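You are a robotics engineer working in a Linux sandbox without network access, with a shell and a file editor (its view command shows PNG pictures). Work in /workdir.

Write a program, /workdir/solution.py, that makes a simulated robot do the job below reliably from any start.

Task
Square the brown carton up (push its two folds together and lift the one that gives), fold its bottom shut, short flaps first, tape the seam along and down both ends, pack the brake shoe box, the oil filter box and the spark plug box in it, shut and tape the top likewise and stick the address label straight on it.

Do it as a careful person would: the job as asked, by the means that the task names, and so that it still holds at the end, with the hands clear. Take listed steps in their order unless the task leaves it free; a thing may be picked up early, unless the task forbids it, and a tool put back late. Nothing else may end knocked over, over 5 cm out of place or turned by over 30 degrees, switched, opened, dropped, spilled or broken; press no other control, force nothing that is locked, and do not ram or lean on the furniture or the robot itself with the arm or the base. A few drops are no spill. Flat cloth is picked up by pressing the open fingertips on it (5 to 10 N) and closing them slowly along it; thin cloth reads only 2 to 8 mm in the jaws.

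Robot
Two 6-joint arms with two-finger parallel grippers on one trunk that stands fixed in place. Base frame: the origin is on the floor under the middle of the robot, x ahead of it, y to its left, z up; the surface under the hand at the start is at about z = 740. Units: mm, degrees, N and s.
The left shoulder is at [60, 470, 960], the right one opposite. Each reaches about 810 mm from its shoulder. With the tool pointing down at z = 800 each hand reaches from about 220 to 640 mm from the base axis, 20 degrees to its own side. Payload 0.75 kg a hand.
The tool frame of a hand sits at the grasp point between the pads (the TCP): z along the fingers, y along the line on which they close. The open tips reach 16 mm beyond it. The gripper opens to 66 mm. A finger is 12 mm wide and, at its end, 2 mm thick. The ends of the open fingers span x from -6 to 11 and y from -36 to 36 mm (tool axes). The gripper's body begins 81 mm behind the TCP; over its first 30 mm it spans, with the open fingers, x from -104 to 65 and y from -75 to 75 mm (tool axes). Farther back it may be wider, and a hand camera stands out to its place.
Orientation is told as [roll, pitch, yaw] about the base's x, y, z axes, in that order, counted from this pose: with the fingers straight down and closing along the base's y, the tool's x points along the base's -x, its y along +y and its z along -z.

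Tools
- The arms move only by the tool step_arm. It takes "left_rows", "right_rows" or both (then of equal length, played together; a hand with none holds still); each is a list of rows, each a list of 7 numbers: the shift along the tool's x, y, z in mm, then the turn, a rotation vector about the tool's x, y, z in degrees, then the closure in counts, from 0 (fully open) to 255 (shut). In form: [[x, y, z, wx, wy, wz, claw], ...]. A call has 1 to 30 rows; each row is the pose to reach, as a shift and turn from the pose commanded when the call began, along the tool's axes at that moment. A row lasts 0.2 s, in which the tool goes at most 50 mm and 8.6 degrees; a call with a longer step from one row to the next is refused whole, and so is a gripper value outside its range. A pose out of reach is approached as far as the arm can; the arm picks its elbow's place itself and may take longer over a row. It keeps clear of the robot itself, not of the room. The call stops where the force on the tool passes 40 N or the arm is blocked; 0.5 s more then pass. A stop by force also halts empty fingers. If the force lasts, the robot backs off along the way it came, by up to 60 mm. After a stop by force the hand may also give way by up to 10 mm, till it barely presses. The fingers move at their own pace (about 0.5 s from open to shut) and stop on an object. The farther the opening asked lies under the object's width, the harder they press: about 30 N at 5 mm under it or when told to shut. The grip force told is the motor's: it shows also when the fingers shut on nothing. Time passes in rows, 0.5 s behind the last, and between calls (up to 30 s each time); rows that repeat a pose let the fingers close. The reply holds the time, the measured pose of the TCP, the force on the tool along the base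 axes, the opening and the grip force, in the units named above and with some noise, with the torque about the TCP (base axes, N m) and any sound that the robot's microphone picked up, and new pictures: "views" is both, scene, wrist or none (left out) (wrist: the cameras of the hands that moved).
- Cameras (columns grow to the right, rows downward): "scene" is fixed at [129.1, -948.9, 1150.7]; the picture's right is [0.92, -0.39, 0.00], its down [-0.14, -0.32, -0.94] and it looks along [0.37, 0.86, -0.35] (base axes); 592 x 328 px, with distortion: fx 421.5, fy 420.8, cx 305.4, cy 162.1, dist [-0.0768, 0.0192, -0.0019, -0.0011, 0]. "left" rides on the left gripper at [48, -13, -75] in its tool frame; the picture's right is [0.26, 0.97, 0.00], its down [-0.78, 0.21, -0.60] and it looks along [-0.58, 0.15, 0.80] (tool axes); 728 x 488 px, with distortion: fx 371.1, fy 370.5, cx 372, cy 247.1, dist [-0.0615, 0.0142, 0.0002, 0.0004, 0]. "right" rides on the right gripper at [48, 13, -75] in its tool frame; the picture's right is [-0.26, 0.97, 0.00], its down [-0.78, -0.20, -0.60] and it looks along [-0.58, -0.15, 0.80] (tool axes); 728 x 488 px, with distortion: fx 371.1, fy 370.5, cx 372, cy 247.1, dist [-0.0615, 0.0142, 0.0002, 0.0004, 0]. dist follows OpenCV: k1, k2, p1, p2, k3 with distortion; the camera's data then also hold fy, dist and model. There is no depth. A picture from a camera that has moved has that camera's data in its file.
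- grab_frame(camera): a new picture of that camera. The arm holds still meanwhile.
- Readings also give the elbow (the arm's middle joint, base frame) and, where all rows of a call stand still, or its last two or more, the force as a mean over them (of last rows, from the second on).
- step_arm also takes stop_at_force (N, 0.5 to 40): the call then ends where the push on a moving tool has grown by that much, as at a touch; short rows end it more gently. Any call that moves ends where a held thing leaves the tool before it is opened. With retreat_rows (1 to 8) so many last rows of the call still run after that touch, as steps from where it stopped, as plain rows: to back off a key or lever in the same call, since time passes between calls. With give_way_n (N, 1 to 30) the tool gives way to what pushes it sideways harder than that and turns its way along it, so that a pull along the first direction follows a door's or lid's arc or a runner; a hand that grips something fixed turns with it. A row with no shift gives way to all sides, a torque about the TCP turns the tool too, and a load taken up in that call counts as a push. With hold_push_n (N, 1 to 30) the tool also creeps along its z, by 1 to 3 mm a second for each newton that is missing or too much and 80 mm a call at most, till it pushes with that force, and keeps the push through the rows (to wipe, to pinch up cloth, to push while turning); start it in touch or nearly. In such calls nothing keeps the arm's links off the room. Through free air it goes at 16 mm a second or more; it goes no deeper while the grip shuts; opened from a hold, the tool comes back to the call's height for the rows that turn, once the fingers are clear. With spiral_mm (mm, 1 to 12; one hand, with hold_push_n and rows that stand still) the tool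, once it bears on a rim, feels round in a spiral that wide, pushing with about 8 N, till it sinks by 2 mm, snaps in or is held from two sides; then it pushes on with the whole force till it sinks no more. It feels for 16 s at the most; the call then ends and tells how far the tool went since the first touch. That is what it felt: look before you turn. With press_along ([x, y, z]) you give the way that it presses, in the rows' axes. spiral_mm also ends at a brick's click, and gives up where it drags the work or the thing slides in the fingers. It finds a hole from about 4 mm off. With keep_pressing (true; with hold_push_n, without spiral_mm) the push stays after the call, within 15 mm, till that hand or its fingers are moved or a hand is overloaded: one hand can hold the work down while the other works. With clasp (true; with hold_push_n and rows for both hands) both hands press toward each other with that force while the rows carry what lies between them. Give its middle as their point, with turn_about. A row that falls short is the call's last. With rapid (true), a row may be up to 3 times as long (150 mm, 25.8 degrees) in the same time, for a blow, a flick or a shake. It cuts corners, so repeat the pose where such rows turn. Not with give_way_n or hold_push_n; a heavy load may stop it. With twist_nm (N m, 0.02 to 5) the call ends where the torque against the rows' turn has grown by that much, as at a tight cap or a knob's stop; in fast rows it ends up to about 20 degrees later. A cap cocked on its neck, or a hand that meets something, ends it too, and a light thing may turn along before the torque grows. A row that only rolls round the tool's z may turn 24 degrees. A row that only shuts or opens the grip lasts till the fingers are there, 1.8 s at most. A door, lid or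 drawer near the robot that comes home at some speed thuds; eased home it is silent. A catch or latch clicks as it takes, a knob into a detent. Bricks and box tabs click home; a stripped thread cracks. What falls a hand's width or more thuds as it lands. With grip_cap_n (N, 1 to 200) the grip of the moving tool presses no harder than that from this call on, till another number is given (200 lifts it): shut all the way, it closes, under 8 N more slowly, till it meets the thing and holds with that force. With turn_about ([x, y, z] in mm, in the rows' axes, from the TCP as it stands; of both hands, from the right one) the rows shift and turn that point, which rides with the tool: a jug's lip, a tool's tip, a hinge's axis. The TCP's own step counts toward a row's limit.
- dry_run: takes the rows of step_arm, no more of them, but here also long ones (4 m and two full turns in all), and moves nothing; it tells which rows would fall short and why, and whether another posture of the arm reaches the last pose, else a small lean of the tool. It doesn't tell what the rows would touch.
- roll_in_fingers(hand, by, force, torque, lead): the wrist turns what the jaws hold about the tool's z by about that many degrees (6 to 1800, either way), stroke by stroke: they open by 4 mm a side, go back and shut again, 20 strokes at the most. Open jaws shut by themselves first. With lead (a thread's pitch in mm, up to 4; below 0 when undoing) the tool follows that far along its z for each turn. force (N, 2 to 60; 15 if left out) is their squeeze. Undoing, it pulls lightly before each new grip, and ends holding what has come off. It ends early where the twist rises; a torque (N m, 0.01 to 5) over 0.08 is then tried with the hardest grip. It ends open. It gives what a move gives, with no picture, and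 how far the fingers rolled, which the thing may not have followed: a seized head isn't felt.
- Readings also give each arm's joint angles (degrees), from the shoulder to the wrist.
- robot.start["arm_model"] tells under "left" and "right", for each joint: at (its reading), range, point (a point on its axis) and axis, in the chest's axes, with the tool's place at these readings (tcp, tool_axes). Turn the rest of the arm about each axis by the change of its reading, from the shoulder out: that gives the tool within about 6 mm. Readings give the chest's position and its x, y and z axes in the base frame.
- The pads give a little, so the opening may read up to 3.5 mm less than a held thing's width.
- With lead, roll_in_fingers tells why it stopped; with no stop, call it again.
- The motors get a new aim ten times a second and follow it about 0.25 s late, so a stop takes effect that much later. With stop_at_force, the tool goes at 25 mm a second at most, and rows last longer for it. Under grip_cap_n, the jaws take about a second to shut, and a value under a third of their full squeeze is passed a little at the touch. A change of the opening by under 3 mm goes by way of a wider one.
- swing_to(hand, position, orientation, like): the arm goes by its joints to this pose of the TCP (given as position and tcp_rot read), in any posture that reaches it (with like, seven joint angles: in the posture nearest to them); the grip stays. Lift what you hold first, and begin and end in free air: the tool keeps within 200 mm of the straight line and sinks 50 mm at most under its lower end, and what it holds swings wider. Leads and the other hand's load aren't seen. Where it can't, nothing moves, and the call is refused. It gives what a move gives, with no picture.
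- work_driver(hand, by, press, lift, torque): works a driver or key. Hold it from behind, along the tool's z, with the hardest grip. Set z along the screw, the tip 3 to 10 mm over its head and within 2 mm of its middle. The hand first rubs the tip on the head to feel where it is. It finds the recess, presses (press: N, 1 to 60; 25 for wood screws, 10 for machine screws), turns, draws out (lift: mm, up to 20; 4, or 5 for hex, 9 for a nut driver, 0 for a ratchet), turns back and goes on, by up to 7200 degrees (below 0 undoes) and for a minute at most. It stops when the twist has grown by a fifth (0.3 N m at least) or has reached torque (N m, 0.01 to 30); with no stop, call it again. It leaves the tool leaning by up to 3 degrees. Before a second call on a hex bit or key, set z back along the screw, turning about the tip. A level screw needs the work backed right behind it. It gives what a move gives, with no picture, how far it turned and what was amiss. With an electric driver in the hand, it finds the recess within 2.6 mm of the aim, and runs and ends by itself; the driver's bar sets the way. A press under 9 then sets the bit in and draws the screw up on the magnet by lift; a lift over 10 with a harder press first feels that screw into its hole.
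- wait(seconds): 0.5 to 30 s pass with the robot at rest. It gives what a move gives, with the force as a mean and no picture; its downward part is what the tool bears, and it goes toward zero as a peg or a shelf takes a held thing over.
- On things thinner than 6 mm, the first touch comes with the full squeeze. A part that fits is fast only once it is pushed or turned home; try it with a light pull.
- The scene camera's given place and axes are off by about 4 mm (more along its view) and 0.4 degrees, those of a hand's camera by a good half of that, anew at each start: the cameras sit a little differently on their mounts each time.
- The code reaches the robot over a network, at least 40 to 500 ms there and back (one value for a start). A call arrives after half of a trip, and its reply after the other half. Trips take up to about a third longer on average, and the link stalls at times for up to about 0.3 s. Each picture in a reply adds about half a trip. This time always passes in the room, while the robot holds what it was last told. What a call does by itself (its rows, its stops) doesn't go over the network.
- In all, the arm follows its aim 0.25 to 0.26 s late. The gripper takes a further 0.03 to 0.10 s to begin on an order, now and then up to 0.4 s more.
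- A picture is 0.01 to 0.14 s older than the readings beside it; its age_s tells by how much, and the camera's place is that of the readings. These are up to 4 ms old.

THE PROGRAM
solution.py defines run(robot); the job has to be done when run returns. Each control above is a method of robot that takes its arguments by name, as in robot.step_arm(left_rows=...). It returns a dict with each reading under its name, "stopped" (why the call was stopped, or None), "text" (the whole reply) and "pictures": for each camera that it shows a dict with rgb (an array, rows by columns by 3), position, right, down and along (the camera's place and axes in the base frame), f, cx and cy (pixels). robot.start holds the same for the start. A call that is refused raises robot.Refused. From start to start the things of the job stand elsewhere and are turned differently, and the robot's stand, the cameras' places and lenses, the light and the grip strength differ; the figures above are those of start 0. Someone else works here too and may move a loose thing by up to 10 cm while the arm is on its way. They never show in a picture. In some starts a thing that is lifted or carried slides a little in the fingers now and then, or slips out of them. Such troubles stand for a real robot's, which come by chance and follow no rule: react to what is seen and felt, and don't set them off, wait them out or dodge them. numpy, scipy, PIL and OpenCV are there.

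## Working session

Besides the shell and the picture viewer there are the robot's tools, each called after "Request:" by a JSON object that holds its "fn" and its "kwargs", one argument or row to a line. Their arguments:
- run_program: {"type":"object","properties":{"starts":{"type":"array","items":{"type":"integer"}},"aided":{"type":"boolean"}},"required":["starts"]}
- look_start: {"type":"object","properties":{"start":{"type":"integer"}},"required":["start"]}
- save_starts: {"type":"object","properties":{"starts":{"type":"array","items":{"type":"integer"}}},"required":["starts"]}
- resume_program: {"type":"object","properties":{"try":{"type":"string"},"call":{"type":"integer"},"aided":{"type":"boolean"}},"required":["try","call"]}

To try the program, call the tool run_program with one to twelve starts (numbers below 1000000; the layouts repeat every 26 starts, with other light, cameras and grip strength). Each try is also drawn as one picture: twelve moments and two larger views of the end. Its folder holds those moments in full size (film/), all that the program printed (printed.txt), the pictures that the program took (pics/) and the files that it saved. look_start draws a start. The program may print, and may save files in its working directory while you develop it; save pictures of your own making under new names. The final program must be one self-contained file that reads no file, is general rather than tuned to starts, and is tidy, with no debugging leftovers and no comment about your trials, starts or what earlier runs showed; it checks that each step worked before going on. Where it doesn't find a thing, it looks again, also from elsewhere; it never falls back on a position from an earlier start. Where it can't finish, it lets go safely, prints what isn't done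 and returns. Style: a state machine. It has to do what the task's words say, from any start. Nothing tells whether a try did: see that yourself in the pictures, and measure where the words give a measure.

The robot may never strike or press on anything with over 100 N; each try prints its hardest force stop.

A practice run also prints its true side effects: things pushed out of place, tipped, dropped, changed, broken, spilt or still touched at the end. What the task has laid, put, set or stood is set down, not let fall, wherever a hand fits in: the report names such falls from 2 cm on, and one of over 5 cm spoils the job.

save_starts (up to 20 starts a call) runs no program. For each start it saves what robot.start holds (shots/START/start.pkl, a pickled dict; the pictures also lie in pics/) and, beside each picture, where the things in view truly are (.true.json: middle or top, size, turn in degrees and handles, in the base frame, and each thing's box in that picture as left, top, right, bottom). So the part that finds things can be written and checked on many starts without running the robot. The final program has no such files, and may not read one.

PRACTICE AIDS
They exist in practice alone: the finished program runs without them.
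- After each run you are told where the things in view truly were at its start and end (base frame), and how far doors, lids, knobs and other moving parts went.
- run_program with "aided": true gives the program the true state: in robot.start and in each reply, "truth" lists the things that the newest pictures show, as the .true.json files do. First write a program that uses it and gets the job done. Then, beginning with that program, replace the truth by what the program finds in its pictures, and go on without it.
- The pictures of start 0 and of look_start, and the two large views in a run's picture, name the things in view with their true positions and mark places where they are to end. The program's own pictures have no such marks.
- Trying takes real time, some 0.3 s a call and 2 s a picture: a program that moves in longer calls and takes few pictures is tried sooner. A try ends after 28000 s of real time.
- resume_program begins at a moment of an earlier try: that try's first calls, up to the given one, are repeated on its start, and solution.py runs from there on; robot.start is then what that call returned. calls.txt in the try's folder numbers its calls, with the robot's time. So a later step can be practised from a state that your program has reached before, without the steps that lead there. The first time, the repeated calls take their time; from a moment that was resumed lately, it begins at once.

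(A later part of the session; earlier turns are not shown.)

```bash
cd /workdir; cat fin/pln.py fin/mot.py
```

```text
def turns(axis, degrees):
    """Rotations about one axis by many angles."""
    return Rot.from_rotvec(np.outer(degrees, axis), degrees=True).as_matrix()


def poses_at(at, R, point):
    """Tool poses with the axes R that put the tool's `point` at `at`."""
    T = np.tile(np.eye(4), (len(R), 1, 1))
    T[:, :3, :3], T[:, :3, 3] = R, at - np.einsum('nij,nj->ni', R, np.broadcast_to(point, (len(R), 3)))
    return T


def all_axes():
    """Tool axes spread evenly over all that point level or down."""
    axes = []
    for tilt in range(0, 91, 10):
        for around in np.linspace(0, 360, 1 + int(32 * math.sin(math.radians(tilt))), endpoint=False):
            axes.append(rz(around) @ ry(tilt) @ rz(-around) @ DOWN @ turns(EZ, range(0, 360, 18)))
    return np.concatenate(axes)


AXES = all_axes()


def ik_all(shoulder, T):
    """Joint angles for many poses."""
    T = inv(shoulder) @ T
    w = T[:, :3, 3] - WRIST * T[:, :3, 2]
    r = np.hypot(w[:, 0], w[:, 1])
    c = np.clip((r * r + w[:, 2] ** 2 - UPPER ** 2 - FORE ** 2) / (2 * UPPER * FORE), -1, 1)
    bend = np.arccos(c)
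    q1 = np.degrees(np.arctan2(w[:, 1], w[:, 0]))
    q2 = np.degrees(np.arctan2(r, w[:, 2]) - np.arctan2(FORE * np.sin(bend), UPPER + FORE * c)) - UPPER_BEND
    q3 = np.degrees(bend) + UPPER_BEND
    M = (turns(EZ, q1) @ turns(EY, q2 + q3)).transpose(0, 2, 1) @ T[:, :3, :3]
    q5 = np.degrees(np.arccos(np.clip(M[:, 2, 2], -1, 1)))
    q4, q6 = np.degrees(np.arctan2(M[:, 1, 2], M[:, 0, 2])), np.degrees(np.arctan2(M[:, 2, 1], -M[:, 2, 0]))
    return np.column_stack([q1, q2, q3, q4, q5, q6])


class Key:
    """A moment of a move: the poses that would do, their costs, what must stay clear, and the push to have."""

    def __init__(self, poses, blocks, cost=0.0, width=0.0, touch=True, push=(0, 0, 0), held=()):
        self.poses, self.blocks, self.width, self.touch = np.reshape(poses, (-1, 4, 4)), list(blocks), width, touch
        self.cost, self.push, self.held = np.zeros(len(self.poses)) + cost, np.array(push, float), held

    def options(self, arm, more=(), most=200):
        """Joint angles, poses and costs of the choices that are in reach and clear, also of the boxes in `more`."""
        q = ik_all(arm.shoulder, self.poses)
        room = np.minimum(np.minimum(q - arm.offset - Q_LO, Q_HI - q + arm.offset).min(1), q[:, 2] - 22)
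        cost = self.cost + (np.maximum(14 - room, 0) / 5) ** 2
        keep = np.flatnonzero(room > 3.5)
        keep = keep[np.argsort(cost[keep])][:4 * most]
        q, T, cost = q[keep], self.poses[keep], cost[keep]
        if not len(q):
            return q, T, cost
        blocks = [*self.blocks, *more, ROBOT_STAND]
        shape = np.array([*hand_balls(self.width, 12 if self.touch else 0), *self.held])
        share = np.clip((15 - shape[:, 2]) / 60, 0.1, 1) if self.touch else 1
        world = shape[:, :3] @ T[:, :3, :3].transpose(0, 2, 1) + T[:, None, :3, 3]
        gap = ((distances(world, blocks, 56) - shape[:, 3]) / share).min(1)
        elbow = apply(arm.shoulder, turns(EZ, q[:, 0]) @ turns(EY, q[:, 1]) @ vec(60, 0, 300))
        wrist = T[:, :3, 3] - WRIST * T[:, :3, 2]
        forearm = elbow[:, None] + np.linspace(0.3, 1, 8)[:, None] * (wrist - elbow)[:, None]
        gap = np.minimum(gap, distances(forearm, blocks, 60).min(1) - 38)
        cost = cost + (np.maximum(20 - gap, 0) / 5) ** 2
        keep = np.flatnonzero(gap > 2)
        keep = keep[np.argsort(cost[keep])][:2 * most]
        return q[keep], T[keep], cost[keep]


def pointing(at, blocks, toward, spread=60.0, **more):
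    """The shut fingertips at a point, the hand pointing roughly `toward`."""
    off = np.degrees(np.arccos(np.clip(AXES[:, :, 2] @ unit(toward), -1, 1)))
    near = off < spread
    return Key(poses_at(at, AXES[near], TIP - EZ), blocks, 2 * (off[near] / spread) ** 2, **more)


class Run:
    """One hand's way through its keys: a pose, joint angles and a push for each."""

    def __init__(self, keys, poses, q, cost):
        self.poses, self.q, self.cost = poses, q, cost
        self.pushes, self.widths = [key.push for key in keys], [key.width for key in keys]


def choose(arm, keys, start=None, beside=None):
    """The cheapest smooth run through the keys, clear of the other hand's run; None if there is none."""
    layers, before, total = [], None if start is None else start[None], np.zeros(1)
    for i, key in enumerate(keys):
        at = min(i, len(beside.poses) - 1) if beside else 0
        q, T, cost = key.options(arm, hand_blocks(beside.poses[at], beside.widths[at]) if beside else ())
        if not len(q):
            return None
        if before is None:
            total, came = cost + np.abs(q - arm.q) @ vec(0, 0, 0, 1, 1, 1) / 200, None
        else:
            step = np.abs(q[:, None] - before[None])
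            ways = total + (step[..., 3:] ** 2).sum(-1) / 400 + np.where(step.max(-1) > 60, np.inf, 0)
            total, came = cost + ways.min(1), ways.argmin(1)
        layers.append((q, T, came))
        before = q
    k, poses, angles = int(total.argmin()), [], []
    for q, T, came in layers[::-1]:
        poses.insert(0, T[k])
        angles.insert(0, q[k])
        k = None if came is None else came[k]
    between = [blend(A, B, s) for A, B in zip(poses, poses[1:]) for s in (0.25, 0.5, 0.75, 1)]
    if np.isfinite(total.min()) and arm.reaches(between, angles[0]):
        return Run(keys, poses, angles, float(total.min()))
    return None


def cost_of(plan):
    """The cost of a run, or of the runs of a plan together."""
    if not plan:
        return math.inf
    return plan.cost if isinstance(plan, Run) else sum(map(cost_of, plan.values()))


# Servo model, per joint: sag (degrees per N m of weight), friction at rest and its growth with the load.
SAG = vec(0, 0.154, 0.11, 0.6, 0.4, 0)
STICK = vec(0.24, 0.15, 0.10, 0.30, 0.12, 0.42)
STICK_LOAD = vec(0, 0.07, 0.085, 0.1, 0.06, 0.5)
FLEX = vec(0, 0.02, -0.16, 0, 0, 0)
GIVE = vec(0.78, 0.2, 0.17, 0.6, 0.4, 2.0)
PARK = vec(0, -20, 115, 0, 80, 0)
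OPEN, SHUT = 66.0, 0.0
NO_PUSH = np.zeros(3)


class Trouble(Exception):
    """A step did not work."""


class NoWay(Trouble):
    """An arm cannot get to a pose."""


class Stopped(Trouble):
    """The robot ended a move early."""


def other(hand):
    return HANDS[hand == 'left']


class Arm:
    """One arm: turns true tool poses into commands, allowing for its mount, joint offsets, sag and friction."""

    def __init__(self, hand, reading):
        self.hand, self.shoulder, self.offset = hand, SHOULDER[hand], np.zeros(6)
        self.empty()
        self.take(reading)
        self.opening, self.adrift = self.width, True
        self.adopt()

    def empty(self):
        """No load (mass, centre), nothing held (name, boxes in tool axes); pushes act at the fingertips."""
        self.load, self.holds, self.held, self.point = (0.0, np.zeros(3)), None, [], TIP

    def take(self, reading):
        self.read = read_pose(self.hand, reading)
        q = ik(SHOULDER[self.hand], self.read, joints(self.hand, reading))
        self.q_read = joints(self.hand, reading) if q is None else q
        self.width = reading[self.hand + '_gripper_width']

    def adopt(self):
        """Takes the pose that the arm is in as its goal."""
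        self.sent, self.q, self.goal = self.read.copy(), self.bent() + self.offset, self.actual
        self.way, self.bias, self.press = np.zeros(6), np.zeros(6), NO_PUSH

    def weight(self, q):
        T, P, A = chain(self.shoulder, q)
        tau = np.zeros(6)
        for mass, at, n in ((0.8, (P[1] + P[2]) / 2, 2), (0.75, (P[2] + P[3]) / 2, 3),
                            (1.0, apply(T, (0, 0, -120)), 6), (self.load[0], apply(T, self.load[1]), 6)):
            d = at - P[:n]
            tau[:n] += 0.00981 * mass * (A[:n, 1] * d[:, 0] - A[:n, 0] * d[:, 1])
        return tau

    def bent(self):
        return self.q_read + FLEX * self.weight(self.q_read)

    @property
    def actual(self):
        return fk(self.shoulder, self.bent() + self.offset)

    def lag(self):
        """Where the pushing point is, seen from where it should be."""
        return apply(self.actual, self.point) - apply(self.goal, self.point)

    def blocks(self):
        held = [(self.goal @ T, half) for T, half in self.held]
        return hand_blocks(self.goal, self.width) + link_blocks(self.shoulder, self.q) + held

    def step(self, q, way, press=NO_PUSH):
        """A moment of a move, with the pose to command for it."""
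        tau, (T, P, A) = self.weight(q), chain(self.shoulder, q)
        aimed = q - self.offset - (FLEX + SAG) * tau + way * (STICK + STICK_LOAD * np.abs(tau)) + self.bias
        if press.any():
            aimed += GIVE * (A * np.cross(apply(T, self.point) - P, press)).sum(1) / 1000
        aimed = np.clip(aimed, np.maximum(Q_LO + 0.1, (-180, -180, 17, -180, -180, -180)), Q_HI - 0.1)
        return T, q, way, press, self.opening, fk(SHOULDER[self.hand], aimed)

    def row(self, opening, command):
        D = inv(self.sent) @ command
        return [*map(float, D[:3, 3]), *map(float, logm(D[:3, :3])), min(255, max(0, round(255 * (1 - opening / OPEN))))]

    def reaches(self, poses, q):
        for T in poses:
            q = ik(self.shoulder, T, q)
            if q is None or slack(q - self.offset) < 1.5:
                return False
        return True


class Body:
    """Both arms."""

    def __init__(self, robot):
        self.robot = robot
        self.arm = {h: Arm(h, robot.start) for h in HANDS}

    def call(self, name, **arguments):
        try:
            reply = getattr(self.robot, name)(**arguments)
        except self.robot.Refused as why:
            raise NoWay(f'{name} was refused: {why}')
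        if 'left_position' in reply:
            for arm in self.arm.values():
                arm.take(reply)
        return reply

    def move(self, poses=None, press=None, widths=None, speed=8.0, turn=4.0, hold=0):
        """Plays tool poses, the hands in step; `press` holds the push to have at each pose, or at the last."""
        plan = {h: np.reshape(p, (-1, 4, 4)) for h, p in (poses or {}).items()}
        for h in {**(widths or {}), **(press or {})}:
            plan.setdefault(h, self.arm[h].goal[None])
            self.arm[h].opening = (widths or {}).get(h, self.arm[h].opening)
        count, keys = max(len(p) for p in plan.values()), {}
        for h, p in plan.items():
            arm = self.arm[h]
            push = np.reshape((press or {}).get(h, arm.press), (-1, 3))
            push = push if len(push) == count else np.linspace(arm.press, push[-1], count + 1)[1:]
            keys[h] = [(arm.goal, arm.press)] + [(p[min(i, len(p) - 1)], push[i]) for i in range(count)]
        rows = {h: [] for h in plan}
        for i in range(count):
            gaps = [(*apart(k[i][0], k[i + 1][0]), np.linalg.norm(k[i + 1][1] - k[i][1])) for k in keys.values()]
            n = max(1, math.ceil((np.array(gaps) / (speed, turn, 2.0)).max() - 1e-6))
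            for h, k in keys.items():
                (A, a), (B, b) = k[i], k[i + 1]
                rows[h] += [(blend(A, B, s), a + s * (b - a)) for s in np.arange(1, n + 1) / n]
        steps = {h: [] for h in plan}
        for h in plan:
            arm = self.arm[h]
            q, way, turning = arm.q, arm.way, arm.q
            for T, push in rows[h] + rows[h][-1:] * hold:
                q = ik(arm.shoulder, T, q)
                if q is None or slack(q - arm.offset) < min(0.5, slack(arm.q - arm.offset) - 0.5):
                    raise NoWay(f'the {h} arm does not reach {np.round(T[:3, 3])}')
                moved = np.abs(q - turning) > 0.06
                way, turning = np.where(moved, np.sign(q - turning), way), np.where(moved, q, turning)
                steps[h].append(arm.step(q, way, push))
        self.send(steps)

    def play(self, plan, first, last, **how):
        """Plays the keys from `first` to `last` of each hand's run."""
        self.move({h: run.poses[first:last + 1] for h, run in plan.items()},
                  {h: run.pushes[first:last + 1] for h, run in plan.items()}, **how)

    def send(self, steps):
        spread, before = {h: [] for h in steps}, {h: self.arm[h].sent for h in steps}
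        for row in zip(*steps.values()):
            n = max(1, math.ceil((np.array([apart(before[h], s[-1]) for h, s in zip(steps, row)]) / (49.0, 8.4)).max()))
            for h, s in zip(steps, row):
                spread[h] += [(*s[:-1], blend(before[h], s[-1], (k + 1) / n)) for k in range(n)]
                before[h] = s[-1]
        total = len(next(iter(spread.values())))
        size = math.ceil(total / math.ceil(total / 30))
        for first in range(0, total, size):
            rows = {h + '_rows': [self.arm[h].row(*step[-2:]) for step in s[first:first + size]] for h, s in spread.items()}
            reply = self.call('step_arm', **rows)
            stopped = reply['stopped'] or 'out of reach' in reply['text'] and 'a pose was out of reach'
            for h, s in spread.items():
                arm = self.arm[h]
                arm.goal, arm.q, arm.way, arm.press, _, arm.sent = s[first:first + size][-1]
                if stopped:
                    arm.adopt()
                    arm.adrift = True
            if stopped:
                raise Stopped(stopped)

    def grip(self, hand, width):
        self.move(widths={hand: width}, hold=3)
        return self.arm[hand].width

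    def travel(self, hand, q, blocks, width=None):
        """Goes through free air to these joint angles, round the obstacles and the other arm."""
        arm = self.arm[hand]
        width = arm.opening if width is None else width
        held = [ball for T, half in arm.held for ball in balls((-half, half), T)]
        blocks = [*blocks, *self.arm[other(hand)].blocks()]
        if Room(arm, blocks, arm.width if held else width, held).gap(q) < 1:
            raise NoWay(f'something is where the {hand} hand has to go')
        passing = arm.opening if held else min(width, arm.opening)
        path = Room(arm, blocks, arm.width if held else passing, held).way(arm.q, q)
        if path is None:
            raise NoWay(f'the {hand} arm finds no clear way')
        arm.bias, arm.opening, steps, before = np.zeros(6), passing, [], arm.q
        for p in path:
            n = 1 + int(np.max(np.abs(p - before) / (3.5, 3.5, 4.5, 6, 6, 7)) * (1.6 if held else 1))
            way = np.where(np.abs(p - before) > 0.06, np.sign(p - before), arm.way)
            steps += [arm.step(before + s * (p - before), way) for s in np.arange(1, n + 1) / n]
            before = p
        arm.opening = width
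        self.send({hand: steps + [arm.step(q, way)] * 2 * (width > passing)})
        if arm.adrift:
            self.anchor(arm)

    def anchor(self, arm):
        """Rows are relative, so after a stop the command is tied to a known pose again."""
        like = np.insert((arm.q - arm.offset) * SIGN[arm.hand], 2, 0)
        with contextlib.suppress(NoWay):
            arm.adrift = bool(self.call('swing_to', hand=arm.hand, position=arm.sent[:3, 3].tolist(),
                                        orientation=to_rpy(arm.sent[:3, :3]).tolist(), like=like.tolist())['stopped'])

    def catch_up(self, *hands):
        """Hands that slide something over the table go on by as much as they trail."""
        with contextlib.suppress(NoWay):
            self.move({h: pose(-np.clip(self.arm[h].lag(), -15, 15) * (1, 1, 0)) @ self.arm[h].goal for h in hands}, speed=5)

    def settle(self, *hands, within=1.2):
        """Takes out what is left of the error in free air."""
        for _ in range(3):
            steps = {}
            for arm in (self.arm[h] for h in hands):
                off, turned = apart(arm.actual, arm.goal)
                if off > within or turned > within * 0.7:
                    error = arm.q - arm.bent() - arm.offset
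                    big = np.abs(error) > 0.05
                    arm.bias = arm.bias + np.where(big & ((np.sign(error) == arm.way) | (np.abs(error) > 0.4)), error, 0)
                    steps[arm.hand] = [arm.step(arm.q, np.where(big, np.sign(error), arm.way), arm.press)]
            if not steps:
                return
            self.send(steps)
```

```bash
cd /workdir; cat fin/eye.py fin/obj.py; cat dev/dry2.py dev/wrap.py
```

```text
# Joint angles from which the hands' cameras see the table from many sides.
SURVEY = {'left': [(14, 7, 119, -52, 70, -62), (-9, 10, 116, -58, 50, -116), (-69, 24, 82, 14, 58, -107),
                   (-45, 50, 37, 6, 110, 42), (-66, 50, 42, 31, 95, 127), (-67, 22, 96, 57, 34, 105)],
          'right': [(34, 28, 82, -33, 99, -70), (54, 42, 57, -37, 100, -98), (47, 47, 44, 3, 103, 91),
                    (62, 42, 49, -6, 85, 84), (36, 16, 113, 87, 24, 81), (-60, 7, 125, 49, 81, 19)]}
UNSEEN = [part((100, 900), (-900, 900), (TABLE, 830)), part((570, 900), (-550, 150), (TABLE, 1005))]

# How far the unknowns may be off. An arm: joints, camera (shift, turn), shoulder (shift, tilt). Then the fixed camera.
ARM_DOUBT, SCENE_DOUBT = [2.5] * 6 + [0.4] * 3 + [0.3] * 3 + [4, 3, 2, 0.35, 0.35], [4, 4, 7, 0.4, 0.4, 0.4]
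UNKNOWNS = {'left': slice(0, 17), 'right': slice(17, 34), 'scene': slice(34, 40)}


class Eyes:
    """The three cameras, and what they tell about the robot's own errors."""

    def __init__(self, body):
        self.body, self.errors = body, np.zeros(40)
        self.mount, self.grey, self.clear = dict(CAMERA), {}, {}

    def look(self, camera):
        view = View(camera, self.body.call('grab_frame', camera=camera)['pictures'][camera])
        view.robot = solids([part((-400, 160), (-700, 700), (800, 833))])
        for hand, arm in self.body.arm.items():
            if hand == camera:
                view.q, view.open = arm.bent(), arm.width > OPEN - 3
            else:
                view.robot += solids(arm.blocks())
        return self.prepare(view)

    def prepare(self, view):
        """Gives a picture its camera's true pose, its colours and the part that the fingers leave free."""
        view.T = self.place(view, self.errors[UNKNOWNS[view.camera]])
        view.colours, view.free = Colours(view.rgb, self.grey.get(view.camera)), np.zeros((view.h, view.w), np.float32)
        view.free[4:-4, 4:-4] = 1
        if view.camera in self.clear:
            view.free *= self.clear[view.camera] if view.open else self.beside_fingers([view])
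        return view

    @staticmethod
    def beside_fingers(views):
        dark = (np.mean([view.colours['dark'] for view in views], 0) > 0.8).astype(np.uint8)
        dark[:100] = 0
        return 1 - cv2.dilate(cv2.morphologyEx(dark, cv2.MORPH_OPEN, np.ones((7, 7))), np.ones((9, 9)))

    @staticmethod
    def shoulder(hand, errors):
        return SHOULDER[hand] @ pose(errors[12:15], expm((*errors[15:17], 0)))

    def place(self, view, errors):
        if view.camera == 'scene':
            return view.told @ pose(errors[:3], expm(errors[3:]))
        tool = fk(self.shoulder(view.camera, errors), view.q + errors[:6])
        return tool @ self.mount[view.camera] @ pose(errors[6:9], expm(errors[9:12]))

    def learn_cameras(self, views):
        """Each camera's colour cast and, for the hands, its place against the fingertips and their outline."""
        for camera in UNKNOWNS:
            own = [view for view in views if view.camera == camera]
            self.grey[camera] = np.median([view.colours.grey for view in own], 0)
            if camera in HANDS:
                self.mount[camera] = pose(camera_shift(camera, own)) @ CAMERA[camera]
                self.clear[camera] = self.beside_fingers(own)
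        for view in views:
            self.prepare(view)

    def calibrate(self, views, things, reaches, spacing):
        """Fits the robot's errors and the things' places together, so that all pictures agree; gives the share that does."""
        first, count = dict(things), len(self.errors)
        shape = functools.lru_cache(64)(lambda name, *x: first[name].at(shifted(first[name].T, x)).shape())
        place = functools.lru_cache(64)(lambda view, *x: self.place(view, np.array(x)))
        fit = Fit(views, lambda x: sum((shape(name, *d) for name, d in zip(first, x[count:].reshape(-1, 3))), []),
                  ARM_DOUBT * 2 + SCENE_DOUBT + [40, 40, 10] * len(first), (), reaches, spacing,
                  np.append(self.errors, np.zeros(3 * len(first))), lambda view, x: place(view, *x[UNKNOWNS[view.camera]]))
        self.errors = fit.x[:count]
        for name, d in zip(first, fit.x[count:].reshape(-1, 3)):
            things[name] = first[name].at(shifted(first[name].T, d))
        for hand, arm in self.body.arm.items():
            errors = self.errors[UNKNOWNS[hand]]
            arm.q = arm.q - arm.offset + errors[:6]
            arm.shoulder, arm.offset = self.shoulder(hand, errors), errors[:6]
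            arm.goal = fk(arm.shoulder, arm.q)
        return fit.support


def locate(views, thing, around=(), radius=0.0, turns_tried=(0,), step=8.0):
    """The thing where the pictures show it, within a radius of where it is thought to be, and the fit that says so."""
    def shapes(start):
        return lambda x: start.at(shifted(start.T, x)).shape()

    if radius:
        thing = thing.at(shifted(thing.T, hunt(views, shapes(thing), radius, turns_tried, around, step)))
    fit = Fit(views, shapes(thing), [20, 20, 10], around, spacing=4.0)
    return thing.at(shifted(thing.T, fit.x)), fit


def find_box(views, box, around=(), barred=(), level=TABLE):
    middle = thickest(views, box.colour, level + box.size[2], box.size[1] + 10, barred)
    return locate(views, box.at(pose((*middle, level))), around, 32, range(0, 180, 15), 5)


def find_gun(views):
    roll = thickest(views, 'tape', TABLE + 53, 100)
    tries = [locate(views, GUN.at(pose((*roll, TABLE), rz(yaw)) @ pose((-40, -8, 0))), (), 60, (-20, -10, 0, 10, 20))
             for yaw in (0, 45, -45)]
    return max(tries, key=lambda found: found[1].count)


def find_feeder(views):
    middles = itertools.product((480, 620), (-60, 80, 220))
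    tries = [locate(views, FEEDER.at(pose((*middle, TABLE), rz(-90))), (), 100, range(-40, 41, 10)) for middle in middles]
    return max(tries, key=lambda found: found[1].count * found[1].support)


def find_line(views, middles, yaws, reach, judge):
    """The straight line on the table, as a frame with x across it, whose two sides `judge` likes best; and its score."""
    along, best = np.linspace(-reach, reach, 26), (None, -np.inf)
    for yaw in yaws:
        line, score = middles[:, None] + along[:, None] * rz(yaw)[:, 1], 0.0
        for view in views:
            near, far = (view.project(line + side * 5 * rz(yaw)[:, 0]) for side in (-1, 1))
            rise = np.log((sample(view.colours.light, far) + 0.01) / (sample(view.colours.light, near) + 0.01))
            grey = view.colours['paper'] * view.free
            score += judge(np.clip(rise / 0.15, -1, 1) * sample(grey, near), sample(grey, far), sample(view.free, far))
        if score.max() > best[1]:
            best = (pose(middles[score.argmax()], rz(yaw)), score.max())
    return best


def find_leaflet(views):
    """The leaflet, from the straight edge beyond which the table turns brighter."""
    middles = np.array(list(itertools.product(np.arange(500, 860, 3.0), np.arange(-330, 0, 60.0), [TABLE])))
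    foot, score = find_line(views, middles, range(-20, 21, 2), 200, lambda rise, grey, free: (rise * grey).sum(1))
    return LEAFLET.at(foot) if score > 8 else None


def find_table(views):
    """The table's near and left edges, as frames with x pointing off the table."""
    def judge(rise, grey, free):
        return np.abs((rise * free).sum(1))

    near = np.array([(x, -50, TABLE) for x in np.arange(140, 380, 4.0)])
    left = np.array([(450, y, TABLE) for y in np.arange(250, 640, 4.0)])
    return [find_line(views, near, range(168, 193), 300, judge)[0], find_line(views, left, range(78, 103), 170, judge)[0]]


def fit_carton(views, carton, around, radius=0.0):
    """The carton's place, squareness and open flaps as the pictures show them."""
    flat = carton.shear < 10
    loose = [] if flat else [flap for flap, angle in carton.flaps.items() if angle < 70 and flap[1] * carton.T[2, 1] > -0.5]

    def built(x):
        flaps = {flap: carton.flaps[flap] + turn for flap, turn in zip(loose, x[4:])}
        return carton.but(shifted(carton.T, x), carton.shear + x[3] * (not flat), flaps).over_table()

    def shape(x):
        return solids(built(x).blocks(), 'card+tape')

    if radius:
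        shift = hunt(views, lambda x: shape(np.append(x, 0)), radius, range(-40, 41, 10), around, 10)
        carton = carton.but(T=shifted(carton.T, shift))
    fit = Fit(views, shape, [25, 25, 10, 4] + [8] * len(loose), around, (30, 18, 10, 6, 4), 7.0)
    return built(fit.x), fit


def other_ways(carton):
    """The carton opened by other amounts while its flaps are straight, and tipped on other sides once it is square."""
    front = pose(carton.wall('front')[:3, 3], rz(carton.yaw))
    if carton.T[2, 2] > 0.9:
        yield from (Carton(front @ pose(ry(-shear) @ vec(75, 0, 0)), shear) for shear in (2, 88, 30, 60))
    else:
        yield carton
    if carton.shear > 60:
        yield from (carton.but(carton.T @ pose(0 * EX, expm(tip))) for tip in (90 * EX, -90 * EX, 90 * EY, -90 * EY, 180 * EX))


def find_carton(views, guesses, around):
    """The carton as in one of the guesses, else wherever it has got to and however it has come to lie."""
    def merit(pair):
        return pair[1].support * math.sqrt(pair[1].count)

    best = max((fit_carton(views, guess, around) for guess in guesses), key=merit)
    for way in (*guesses[1:], *other_ways(guesses[0])):
        if best[1].support > 0.66:
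            break
        best = max(best, fit_carton(views, way.over_table(), around, 150), key=merit)
    return best


def tape_at(views, face, points):
    """Whether tape lies at these points of the seam's frame: its colour is much stronger than that of the card beside it."""
    found = np.zeros(len(points), bool)
    for view in views:
        px = view.project(apply(face, points[:, None] + np.outer((-12, 12, -45, 45), EY)))
        strength, on_card = sample(view.colours.strength, px), sample(view.free * view.colours['card+tape'], px).min(1) > 0.5
        faces_camera = (points[:, 2] == 0) | (apply(inv(face), view.T[:3, 3])[0] > 160)
        found |= on_card & faces_camera & (strength[:, :2].min(1) > 1.45 * strength[:, 2:].max(1))
    return found


def fit_hold(view, tool, width, hold, doubt):
    """How the gun sits in the right hand, from that hand's picture."""
    view.free = np.ones((view.h, view.w), np.float32)
    view.colours.smooth = 70 * np.log(cv2.GaussianBlur(view.colours.smooth, (0, 0), 1.2) + 6)
    finger = ((9, 0, 16), (9, 2, 16), (-2, 0, 16), (-2, 2, 16), (27, 30, -45), (27, 6, -45), (-20, 6, -45), (-20, 30, -45))
    fingers = [(tool, Solid([(x, side * (width / 2 + y), z) for x, y, z in finger]), None) for side in (-1, 1)]

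    def shape(x):
        return GUN.at(tool @ gun_in_hand(hold + x)).shape()

    starts = [vec(0, 0, 0, hang, play) * np.array(doubt) for hang in (0, -1, 1) for play in (0, -1, 1)]
    fit = max((Fit([view], shape, doubt, fingers, (40, 25, 14, 8, 5), 1.0, start) for start in starts), key=lambda fit: fit.count)
    return hold + fit.x, fit


class Thing:
    """Something that stands on a level: its frame, the solids that show in pictures and the boxes that it fills."""

    def __init__(self, T, looks, fills):
        self.T, self.looks, self.fills = T, looks, fills

    def at(self, T):
        thing = copy.copy(self)
        thing.T = T
        return thing

    def shape(self):
        return [(self.T @ T, solid, colour) for T, solid, colour in self.looks]

    def blocks(self):
        return [(self.T @ T, half) for T, half in self.fills]


def part(xs, ys, zs):
    return block(np.eye(4), xs, ys, zs)


class Box(Thing):
    def __init__(self, colour, length, width, height):
        x, y = (-length / 2, length / 2), (-width / 2, width / 2)
        looks = solids([part(x, y, (height * 0.6, height))], colour + '+white') + solids([part(x, y, (0, height * 0.6))])
        super().__init__(np.eye(4), looks, [part(x, y, (0, height))])
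        self.colour, self.size = colour, vec(length, width, height)

    def tumbled(self):
        """The box as it lies on its two largest faces."""
        a, b, c = sorted(self.size, reverse=True)
        return [Box(self.colour, a, b, c), Box(self.colour, a, c, b)]


BOXES = {'brake shoe box': Box('red', 116, 54, 34), 'oil filter box': Box('green', 50, 50, 40),
         'spark plug box': Box('yellow', 86, 24, 24)}

# The tape gun lies on its side: x toward its nose, z up. It runs along -y when its nose is down.
ROLLER, HANDLE_MIDDLE = vec(141, -51, 29), vec(-89.4, -16.3, 29)
GUN = Thing(np.eye(4),
            [(np.eye(4), drum(36.5, 10.2, 54.3, 6.3, 54), 'tape'), (np.eye(4), drum(36.5, 10.2, 35.4, 6.3, 55.5), 'red'),
             (np.eye(4), prism([(82, 32), (126, -45), (127, -44), (83, 33)], 5, 53), 'tape'),
             (pose(HANDLE_MIDDLE), brick(66.4, 10.2, 18.6, 7.8), 'red'),
             *solids([part((120, 156), (-64, -18), (4, 54)), part((-30, 120), (-48, 0), (0, 4)), part((-24, 0), (-32, 0), (4, 46))])],
            [part((-156, -22), (-27, -5), (10, 48)), part((-22, 94), (-46, 64), (0, 58)), part((94, 154), (-63, -15), (0, 54))])


def gun_in_hand(hold):
    """The gun's frame in tool axes. `hold`: where the handle is gripped (along, across, up), its hang and its play."""
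    along, across, up, hang, play = hold
    return inv(pose((along, HANDLE_MIDDLE[1] + across + 0.3 * play, up), rz(-play) @ ry(-hang) @ DOWN))


# The label lies on its feeder and juts out toward -y.
LABEL_LENGTH, LABEL_WIDTH, LABEL = 114.0, 76.0, pose((0, -27, 75), rz(90))
FEEDER = Thing(np.eye(4), solids([part((-38, 38), (-84, 30), (74.5, 75))], 'paper') + solids([part((-59, 59), (-54, 58), (40, 74))], 'dark'),
               [part((-60, 60), (-60, 60), (0, 75))])
JUTTING_LABEL = Thing(np.eye(4), [], [part((-38, 38), (-84, -58), (68, 78))])
STUCK_LABEL = Thing(np.eye(4), solids([part((-57, 57), (-38, 38), (0, 0.5))], 'paper'), [])

# The leaflet leans away from its lower edge, which runs along y.
LEAFLET = Thing(np.eye(4), [], [block(pose(0 * EX, ry(30)), (-5, 100), (-320, 320), (-10, 310))])
FLAT = Thing(np.eye(4), solids(Carton(pose(6.1 * EZ)).blocks(), 'card'), [])
# kinematic dry run with stubbed perception: dry2.py starts...
import sys,os,pickle,time,traceback,json,types
os.environ['OMP_NUM_THREADS']=os.environ['OPENBLAS_NUM_THREADS']='1'
for f in 'kin vis geo pln mot per cal obj eye way job'.split(): exec(compile(open(f'/workdir/fin/{f}.py').read(),f'/workdir/fin/{f}.py','exec'))
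np.set_printoptions(suppress=True, precision=1, linewidth=200)
VERB='-v' in sys.argv
class Fake:
    class Refused(Exception): pass
    def __init__(s,n):
        s.start=pickle.load(open(f'/workdir/shots/{n}/start.pkl','rb')); s.n=s.pics=s.t=0
        s.T={h:read_pose(h,s.start) for h in HANDS}; s.q={h:joints(h,s.start) for h in HANDS}; s.w=dict(left=66,right=66)
    def reply(s):
        s.n+=1; r=dict(stopped=None,text='')
        for h in HANDS:
            r[h+'_position']=s.T[h][:3,3]; r[h+'_tcp_rot']=to_rpy(s.T[h][:3,:3]); r[h+'_gripper_width']=s.w[h]; r[h+'_joint angles']=np.insert(s.q[h]*SIGN[h],2,0)
        return r
    def step_arm(s,left_rows=None,right_rows=None):
        for h,rows in (('left',left_rows),('right',right_rows)):
            if rows:
                a=s.job.arm[h]; T0=s.T[h]
                for r in rows:
                    s.T[h]=T0@pose(r[:3],expm(r[3:6])); q=ik(SHOULDER[h],s.T[h],s.q[h]); s.q[h]=s.q[h] if q is None else q
                s.w[h]=max(66*(1-rows[-1][6]/255),s.job.between if s.job.between and h==s.job.who else 0)
        s.t+=.2*len(left_rows or right_rows)+.8; return s.reply()
    def swing_to(s,hand,position,orientation,like):
        s.T[hand]=pose(position,from_rpy(orientation)); s.q[hand]=np.delete(like,2)*SIGN[hand]; return s.reply()
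GOOD=types.SimpleNamespace(support=.9,count=99)
fit_carton=lambda v,k,a,r=0:(k,GOOD); locate=lambda v,t,*a:(t,GOOD); fit_hold=lambda v,T,w,h,d:(np.append(h[:4],h[4] or -3.5),GOOD)
find_carton=lambda v,g,a:(g[1] if len(g)>1 else g[0],GOOD)
tape_at=lambda v,f,P:(P[:,0]>-60)
Body.settle=lambda s,*a,**k:None; Arm.lag=lambda s:np.zeros(3)
def look(s,c): s.body.robot.pics+=1
Eyes.look=look
def layout(n):
    T={}
    for c in ('left','right','scene'):
        d=json.load(open(f'/workdir/shots/{n}/pics/000_{c}.true.json'))
        for t in (d if isinstance(d,list) else d['things']): T[t['name']]=t
    p=f'/workdir/dev/truth/{n}.pkl'
    if os.path.exists(p): T.update(pickle.load(open(p,'rb')))
    return T
class Dry(Job):
    between=who=None
    def survey(s):
        T=layout(s.n); P=lambda t,off=0:pose([*t['centre'][:2],740],rz(t['yaw']))@pose([off,0,0])
        s.carton=Carton(P(T['brown carton'],75)).over_table(); F=P(T['label feeder'])
        s.things={GUN_NAME:GUN.at(P(T['red tape gun'])),'label feeder':FEEDER.at(F),LABEL_NAME:JUTTING_LABEL.at(F),**{b:BOXES[b].at(P(T[b])) for b in BOXES}}
        if 'leaflet' in T: s.things['leaflet']=LEAFLET.at(P(T['leaflet'])@pose((0,-96,0),rz(90)))
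        s.gun_left=s.gun_home=s.things[GUN_NAME].T; a,b=T.get('edges',(max(190,F[0,3]-320),F[1,3]+330))
        s.edges=[pose((a,0,740),rz(180)),pose((0,b,740),rz(90))]
        for h in HANDS: s.body.travel(h,PARK,UNSEEN,OPEN)
        return s.make_room
    def feel_table(s,plan): pass
    sp=0
    def span(s): s.sp-=12; return s.sp
    def close_in(s,name,hand,run):
        r=super().close_in(name,hand,run); s.between,s.who=(22 if name==GUN_NAME else BOXES[name].size[1]),hand
        if name in BOXES: s.line+=f'({name[0]}{hand[0]})'
        return r
    def sight(s,name,hand):
        if name in s.packed: T=inv(seam(s.carton))@s.thing(name).T; s.line+=f'<{T[0,3]:.0f},{T[1,3]:.0f},{heading(T[:3,0])%180:.0f}>'
        s.between=None; return np.eye(4)
    def slide_to(s,g): s.line+=f'[slide {g.T[0,3]:.0f},{g.T[1,3]:.0f},{g.yaw:.0f}]'; super().slide_to(g)
    def drag_flat(s,ok): r=super().drag_flat(ok); g=s.carton; s.line+=f'[drag {g.T[0,3]:.0f},{g.T[1,3]:.0f},{g.yaw:.0f}]'*r; return r
    def tip_over(s,*a): super().tip_over(*a); g=s.carton; s.line+=f'[to {g.T[0,3]:.0f},{g.T[1,3]:.0f},{g.yaw:.0f}]'
    def enter(s,state):
        t=time.time(); s.line+=' '+state.__name__[:7]; s.k=getattr(s,'k',0)+1; pickle.dump(s,open(f'/tmp/dj/{s.n}_{state.__name__}.pkl','wb'))
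        try: return state()
        finally:
            if time.time()-t>25: s.line+=f'<{time.time()-t:.0f}s>'
def one(n):
    R=Fake(n); J=R.job=Dry(R); J.n=n; J.line=''; t=time.time(); st=J.survey
    try:
        while st: st=J.enter(st)
        J.line+=' OK'
    except Exception as e:
        tb=traceback.extract_tb(sys.exc_info()[2]); J.line+=f'\n   FAIL {e!r} '+'>'.join(f'{f.name}:{f.lineno}' for f in tb[2:])
    line=J.line.replace(' survey make_ro',' ').replace(' make_ro','').replace(' check_t','').replace(' fold_sh fold_lo tape',' F').replace(' turn tape','')
    print(n,line,f'| calls {R.n} pics {R.pics} sim {R.t:.0f} cpu {time.time()-t:.0f}',flush=True); return J
if __name__=='__main__':
    from multiprocessing import Pool
    def job(n): one(n)
    with Pool(int(os.environ.get("NP",2))) as p: p.map(job,[int(a) for a in sys.argv[1:] if a[0]!='-'],1)


# ---- dev wrapper (not part of the final program)
import pickle, zlib, base64, io, time, traceback, sys
np.set_printoptions(suppress=True, precision=1, linewidth=200)
LOG = open('out.txt', 'w'); DET = open('det.txt', 'w')
STOP_AT = globals().get('STOP_AT'); CK = globals().get('CK')
def log(*a): print(*a, file=LOG, flush=True); print(*a, file=DET, flush=True)
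class D: n = 0; t = 0; truth = {}; fresh = {}; robot = None; pics = []
class Pk(pickle.Pickler):
    def persistent_id(s, o):
        if isinstance(o, type) and globals().get(o.__name__) is o: return o.__name__
        if o is D.robot: return 'ROBOT'
class Un(pickle.Unpickler):
    def persistent_load(s, p): return D.robot if p == 'ROBOT' else globals()[p]
def dump(o, name):
    f = io.BytesIO(); Pk(f).dump(o); open(name, 'wb').write(zlib.compress(f.getvalue()))
_call, _look, _fit_carton, _fit_hold, _locate = Body.call, Eyes.look, fit_carton, fit_hold, locate
def call(s, name, **a):
    try: r = _call(s, name, **a)
    except NoWay as e: log('  REFUSED', str(e)[:200]); raise
    D.n += 1; D.t = r.get('t', D.t)
    if name == 'grab_frame':
        for t in r.get('truth') or []: D.truth[t['name']] = D.fresh[t['name']] = t
    else:
        D.fresh = {}
        hs = [h for h in HANDS if h + '_rows' in a or a.get('hand') == h]
        who = '>'.join(f'{f.name}:{f.lineno}' for f in traceback.extract_stack()[:-1] if f.name not in ('call', 'send', 'run', 'enter', '<module>', 'play') and 'solution' in f.filename)
        snd = ' '.join(l for l in r['text'].splitlines() if l.startswith('heard'))
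        D.pending = (hs, f'{D.n} t{D.t:.0f} {who} rows{len(a.get(hs[0] + "_rows", []))} {snd} {r["stopped"] or ""}', r)
        odd = [l for l in r['text'].splitlines() if 'joints allow' not in l and not l.startswith(('left_', 'right_', 't:', 'chest', 'heard', 'stopped'))]
        if odd and globals().get('ODD', 1): print('   TEXT', ' // '.join(odd)[:400], file=DET)
        if r['stopped']: log(f'  #{D.n} STOP {r["stopped"][:110]} in {who}')
        D.body = s
    return r
D.pending = None
def flush():
    if D.pending:
        hs, line, r = D.pending; D.pending = None
        print(line, *[f'| {h[0]} at{apply(D.body.arm[h].actual, D.body.arm[h].point).round()} lag{D.body.arm[h].lag()} p{D.body.arm[h].press} F{np.round(r[h + "_force"])} w{D.body.arm[h].width}' for h in hs], file=DET, flush=True)
def call2(s, name, **a):
    flush(); return call(s, name, **a)
Body.call = call2
def look(s, c):
    v = _look(s, c); v.n = D.n
    dump(dict(n=D.n, camera=c, T=v.T, robot=v.robot, open=getattr(v, 'open', 0), q=getattr(v, 'q', 0), truth=dict(D.fresh),
              tool={h: (a.actual, a.width) for h, a in s.body.arm.items()}, carton=D.job.carton, things=D.job.things, packed=D.job.packed, hold=D.job.hold), f'v{D.n:03d}.pk')
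    return v
Eyes.look = look
def kerr(k):
    out = []
    for name, t in D.fresh.items():
        w = name.split()
        if name == 'brown carton': out.insert(0, f'front{k.wall("front")[:3, 3] - t["centre"]}')
        elif name == 'brown carton left wall': out.append(f'shear {k.shear:.0f}/{t["now"]:.0f}')
        elif name == 'brown carton back wall': out.insert(0, f'back{k.wall("back")[:3, 3] - t["centre"]}')
        elif name.endswith('flap') and (w[3] == 'top') == (k.T[2, 1] > 0): out.append(f'{w[2][0]}{w[3][0]} {k.flaps[w[2], TOP if w[3] == "top" else BOTTOM]:.0f}/{t["now"]:.0f}')
    return f'({k.T[0, 3]:.0f},{k.T[1, 3]:.0f},{k.yaw:.0f}) ' + ' '.join(out)
def terr(name, th):
    t = D.truth.get('red tape gun' if name == GUN_NAME else name)
    return f'{name[:5]}{th.T[:2, 3].round()}' + (f'{np.append(th.T[:2, 3] - t["centre"][:2], wrap(heading(th.T[:3, 0]) - t["yaw"], 90))}' if t and 'yaw' in t else '')
def fit_carton(views, carton, around, radius=0.0):
    k, f = _fit_carton(views, carton, around, radius)
    if len(views) > 1 or radius: log(f'  #{D.n} fit_carton r{radius} {f.support:.2f} n{f.count} moved {k.T[:2, 3] - carton.T[:2, 3]} {wrap(k.yaw - carton.yaw):.0f}', kerr(k))
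    return k, f
def fit_hold(view, tool, width, hold, doubt):
    h, f = _fit_hold(view, tool, width, hold, doubt); t = D.fresh.get('red tape gun')
    log(f'  #{D.n} hold {h} {f.support:.2f} n{f.count}', (apply(tool @ gun_in_hand(h), (0, 0, 29)) - t['centre']) if t else ''); return h, f
_span = Job.span
def span(s):
    r = _span(s); log(f'  #{D.n} span {r:.1f}'); return r
Job.span = span
_sight = Bench.sight
def sight(s, name, hand):
    r = _sight(s, name, hand); log(f'  #{D.n} sight', terr(name, s.thing(name)), 'NONE' if r is None else ''); return r
Bench.sight = sight
def enter(s, state):
    flush(); name = state.__name__
    dump((s, name, D.n), f'ck{D.n:03d}_{name}.pk'); log(f'#{D.n} t{D.t:.0f} cpu{time.process_time():.0f} == {name}')
    if STOP_AT and STOP_AT(s, name): raise SystemError
    try: return state()
    except Trouble as e:
        log(f'  #{D.n} TROUBLE', e, '>'.join(f'{f.name}:{f.lineno}' for f in traceback.extract_tb(sys.exc_info()[2])[1:])); raise
    finally:
        if name == 'survey' and s.carton: D.fresh = D.truth; log('  ', kerr(s.carton)[:70], *[terr(n, t) for n, t in s.things.items() if n != LABEL_NAME])
Job.enter = enter
def run(robot):
    D.robot = robot
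    if CK: job, name, D.n = Un(io.BytesIO(zlib.decompress(base64.b64decode(CK)))).load()
    else: job, name = Job(robot), 'survey'
    D.job = job
    try: globals().get('EXPERIMENT', lambda j, n: j.run(getattr(j, n)))(job, name)
    except SystemError: pass
    except Exception: log(traceback.format_exc()[-900:])
    flush(); log(f'#{D.n} t{D.t:.0f} cpu{time.process_time():.0f} END')
```

```bash
cd /workdir; head -c 1500 runs/059_start4/out.txt; ls runs/059_start4 | head -50; cat dev/rl.py dev/pv.py dev/t_go.py dev/t_survey.py dev/build.sh
```

```text
#0 t0 cpu1 == survey
   (429,-211,-79) front[-4.2  1.1 -0.5] back[-2.9  1.9 -0.3] rb 0/-0 bb 0 tape [ 470. -552.][-0.8  0.9  0.4] brake[278. 350.][21.2 10.4 10.4] oil f[394. 136.][-6.4 -0.5  0.6] spark[223.  25.][-5.5 -1.2  0.6] leafl[ 641. -210.][-96. -32.   0.] label[535.  95.][-4.4  2.1 -0.2]
Traceback (most recent call last):
  File "solution.py", line 2507, in run
    try: globals().get('EXPERIMENT', lambda j, n: j.run(getattr(j, n)))(job, name)
         ~~~~~~~~~~~~~~~~~~~~~~~~~~~~~~~~~~~~~~~~~~~~~~~~~~~~~~~~~~~~~~^^^^^^^^^^^
  File "solution.py", line 2507, in <lambda>
    try: globals().get('EXPERIMENT', lambda j, n: j.run(getattr(j, n)))(job, name)
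                                                  ~~~~~^^^^^^^^^^^^^^^
  File "solution.py", line 2401, in run
    state = self.enter(state)
  File "solution.py", line 2496, in enter
    try: return state()
                ~~~~~^^
  File "solution.py", line 2063, in survey
    self.search(name)
    ~~~~~~~~~~~^^^^^^
  File "solution.py", line 1790, in search
    barred = [(self.gun_home[:3, 3], 200)]
               ~~~~~~~~~~~~~^^^^^^^
TypeError: 'NoneType' object is not subscriptable

#55 t158 cpu34 END
calls.txt
ck000_survey.pk
det.txt
film
film.png
out.txt
pics
printed.txt
solution.py
v005.pk
v007.pk
v009.pk
v011.pk
v013.pk
v015.pk
v019.pk
v021.pk
v023.pk
v025.pk
v027.pk
v029.pk
v031.pk
v033.pk
v035.pk
v036.pk
v040.pk
v042.pk
v043.pk
v045.pk
v047.pk
v048.pk
v051.pk
v054.pk
v055.pk
# helpers to load the views of a real run
import sys,pickle,glob,os,time,zlib,io,json
sys.path.insert(0,'/workdir/dev')
from mont import mont
for f in 'kin vis geo pln mot per cal obj eye way job'.split(): exec(compile(open(f'/workdir/fin/{f}.py').read(),f,'exec'))
np.set_printoptions(suppress=True, precision=1, linewidth=200)
class Un(pickle.Unpickler):
    def persistent_load(s,p): return None if p=='ROBOT' else globals().get(p.replace('Prism','Solid'),object)
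def load(f): return Un(io.BytesIO(zlib.decompress(open(f,'rb').read()))).load()
class Run_:
    def __init__(s,name):
        s.d=glob.glob(f'/workdir/runs/{name}')[0]
        s.ns=sorted(int(os.path.basename(f)[1:-3]) for f in glob.glob(s.d+'/v[0-9]*.pk'))
        s.pics=sorted((f for f in glob.glob(s.d+'/pics/*.png')),key=lambda f:int(os.path.basename(f).split('_')[0]))[-len(s.ns):]
        s.cks={int(os.path.basename(f)[2:].split('_')[0]):f for f in sorted(glob.glob(s.d+'/ck*.pk'),key=os.path.getmtime)}
        s.job=load(s.cks[max(s.cks)])[0]
    def ck(s,n): return load(s.cks[n])[0]
    def view(s,n):
        m=load(f'{s.d}/v{n:03d}.pk'); f=s.pics[s.ns.index(n)]; assert m['camera'] in f,(f,m['camera'])
        pic=json.load(open(f[:-4]+'.json')); pic['rgb']=cv2.imread(f)[...,::-1]
        v=View(m['camera'],pic); v.robot,v.q,v.open,v.m,v.n=m['robot'],m['q'],m['open'],m,n
        s.job.eyes.prepare(v); v.T=m['T']; return v
def overlay(v,shape,s=1,around=(),im=None,col=(255,0,0),match=True):
    if im is None: im=cv2.resize(v.rgb[...,::-1],None,fx=s,fy=s,interpolation=cv2.INTER_CUBIC).copy()
    dot=lambda p,c:cv2.circle(im,tuple(int(a) for a in ((p+.5)*s-.5)*8),8,c,-1,cv2.LINE_AA,3)
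    for p in v.project(outline(v,shape,list(around),1.5)[2]):
        if abs(p).max()<2000: dot(p,col)
    if match:
        m=Match(v,shape,list(around),5,4)
        for p in (m.px if len(m.part) else []): dot(p,(0,255,0))
    return im
# pv.py RUN cols scale n... : montage of a run's pictures by call number
import sys,glob,os,cv2,numpy as np
d=glob.glob(f'/workdir/runs/{sys.argv[1]}')[0]; cols=int(sys.argv[2]); sc=float(sys.argv[3])
ns=sorted(int(os.path.basename(f)[1:-3]) for f in glob.glob(d+'/v[0-9]*.pk'))
pics=sorted(glob.glob(d+'/pics/*.png'),key=lambda f:int(os.path.basename(f).split('_')[0]))[-len(ns):]
want=[]
for a in sys.argv[4:]:
    if '-' in a: lo,hi=map(int,a.split('-')); want+=[n for n in ns if lo<=n<=hi]
    else: want.append(int(a))
W,H=int(728*sc),int(488*sc); ims=[]
for n in want:
    im=cv2.imread(pics[ns.index(n)]); s=min(W/im.shape[1],H/im.shape[0]); im=cv2.resize(im,None,fx=s,fy=s,interpolation=cv2.INTER_AREA if s<1 else cv2.INTER_CUBIC)
    c=np.zeros((H,W,3),np.uint8); c[:im.shape[0],:im.shape[1]]=im[:H,:W]; cv2.putText(c,str(n),(4,18),0,.6,(0,255,255),2); ims.append(c)
while len(ims)%cols: ims.append(np.zeros((H,W,3),np.uint8))
cv2.imwrite('/workdir/view/a.png',np.vstack([np.hstack(ims[i:i+cols]) for i in range(0,len(ims),cols)])); print(want)
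# t_go.py state n... : dry run from a pickled state
exec(open('/workdir/dev/dry2.py').read().split("if __name__")[0])
def load(n,st): return pickle.load(open(f'/tmp/dj/{n}_{st}.pkl','rb'))
def go(n):
    J=load(n,sys.argv[1]); J.line=''; st=getattr(J,sys.argv[1]); t=time.time()
    try:
        while st and st.__name__!=os.environ.get('UNTIL'): st=J.enter(st)
        J.line+=' OK'
    except Exception as e:
        tb=traceback.extract_tb(sys.exc_info()[2]); J.line+=f'\n   FAIL {e!r} '+'>'.join(f'{f.name}:{f.lineno}' for f in tb[2:])
    print(n,J.line.replace(' check_t','').replace(' fold_sh fold_lo tape',' F').replace(' turn tape',''),f'cpu {time.time()-t:.0f}',flush=True)
if __name__=='__main__':
    from multiprocessing import Pool
    with Pool(2) as p: p.map(go,[int(a) for a in sys.argv[2:]],1)
exec(open('/workdir/dev/lib.py').read())
for d in sorted(glob.glob('/workdir/runs/051_*')):
    if len(sys.argv)>1 and d.split('start')[1] not in sys.argv[1:]: continue
    t0=time.time(); E=Eyes(Body(FakeRobot())); V=old_views(d,E); U=true_poses(pickle.load(open(d+'/truth.pkl','rb')))
    E.learn_cameras(V)
    th={'carton':locate(V[-1:],FLAT.at(pose((*thickest(V,'card',748,240),740),rz(-60))),(),80,range(-90,90,10),12)[0]}
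    E.calibrate(V,th,(70,45,25,14),14); t1=time.time(); S={}
    th['tape gun'],S['tape gun']=find_gun(V); th['label feeder'],S['label feeder']=find_feeder(V); t2=time.time()
    for n,b in BOXES.items(): th[n],S[n]=find_box(V,b,(),[(th['tape gun'].T[:3,3],200)])
    sup=E.calibrate(V,th,(20,12,8,5,3,3),7); t3=time.time(); L=find_leaflet(V,[])
    print(d[-2:],*[f"|{n[0]}{err(t.T,U[n],90 if 'oil' in n else 180) if n in U else ''} {locate(V,t)[1].support*100:.0f}" for n,t in th.items()],f'{sup:.2f}','L',L and L.T[:2,3],L and 'leaflet' in U and err(L.T,U['leaflet']@pose((0,-96,0),rz(90))),np.diff([t0,t1,t2,t3,time.time()]).round())
    pickle.dump((E.errors,E.mount,E.grey,E.clear),open(f'/tmp/eye{d.split("start")[1]}.pkl','wb'))
if len(sys.argv)==2: mont([overlay(V[i],sum((t.shape() for t in th.values()),[]),1.2) for i in (2,3,10,11)],"/workdir/view/a.png",2,1)
#!/bin/bash
# build.sh [extra dev files] -> solution.py
cd /workdir/fin; cat kin.py vis.py geo.py pln.py mot.py per.py cal.py obj.py eye.py way.py job.py > /tmp/core.py
cd /workdir/dev; cat /tmp/core.py "$@" > ../solution.py; python3 -m py_compile ../solution.py
```

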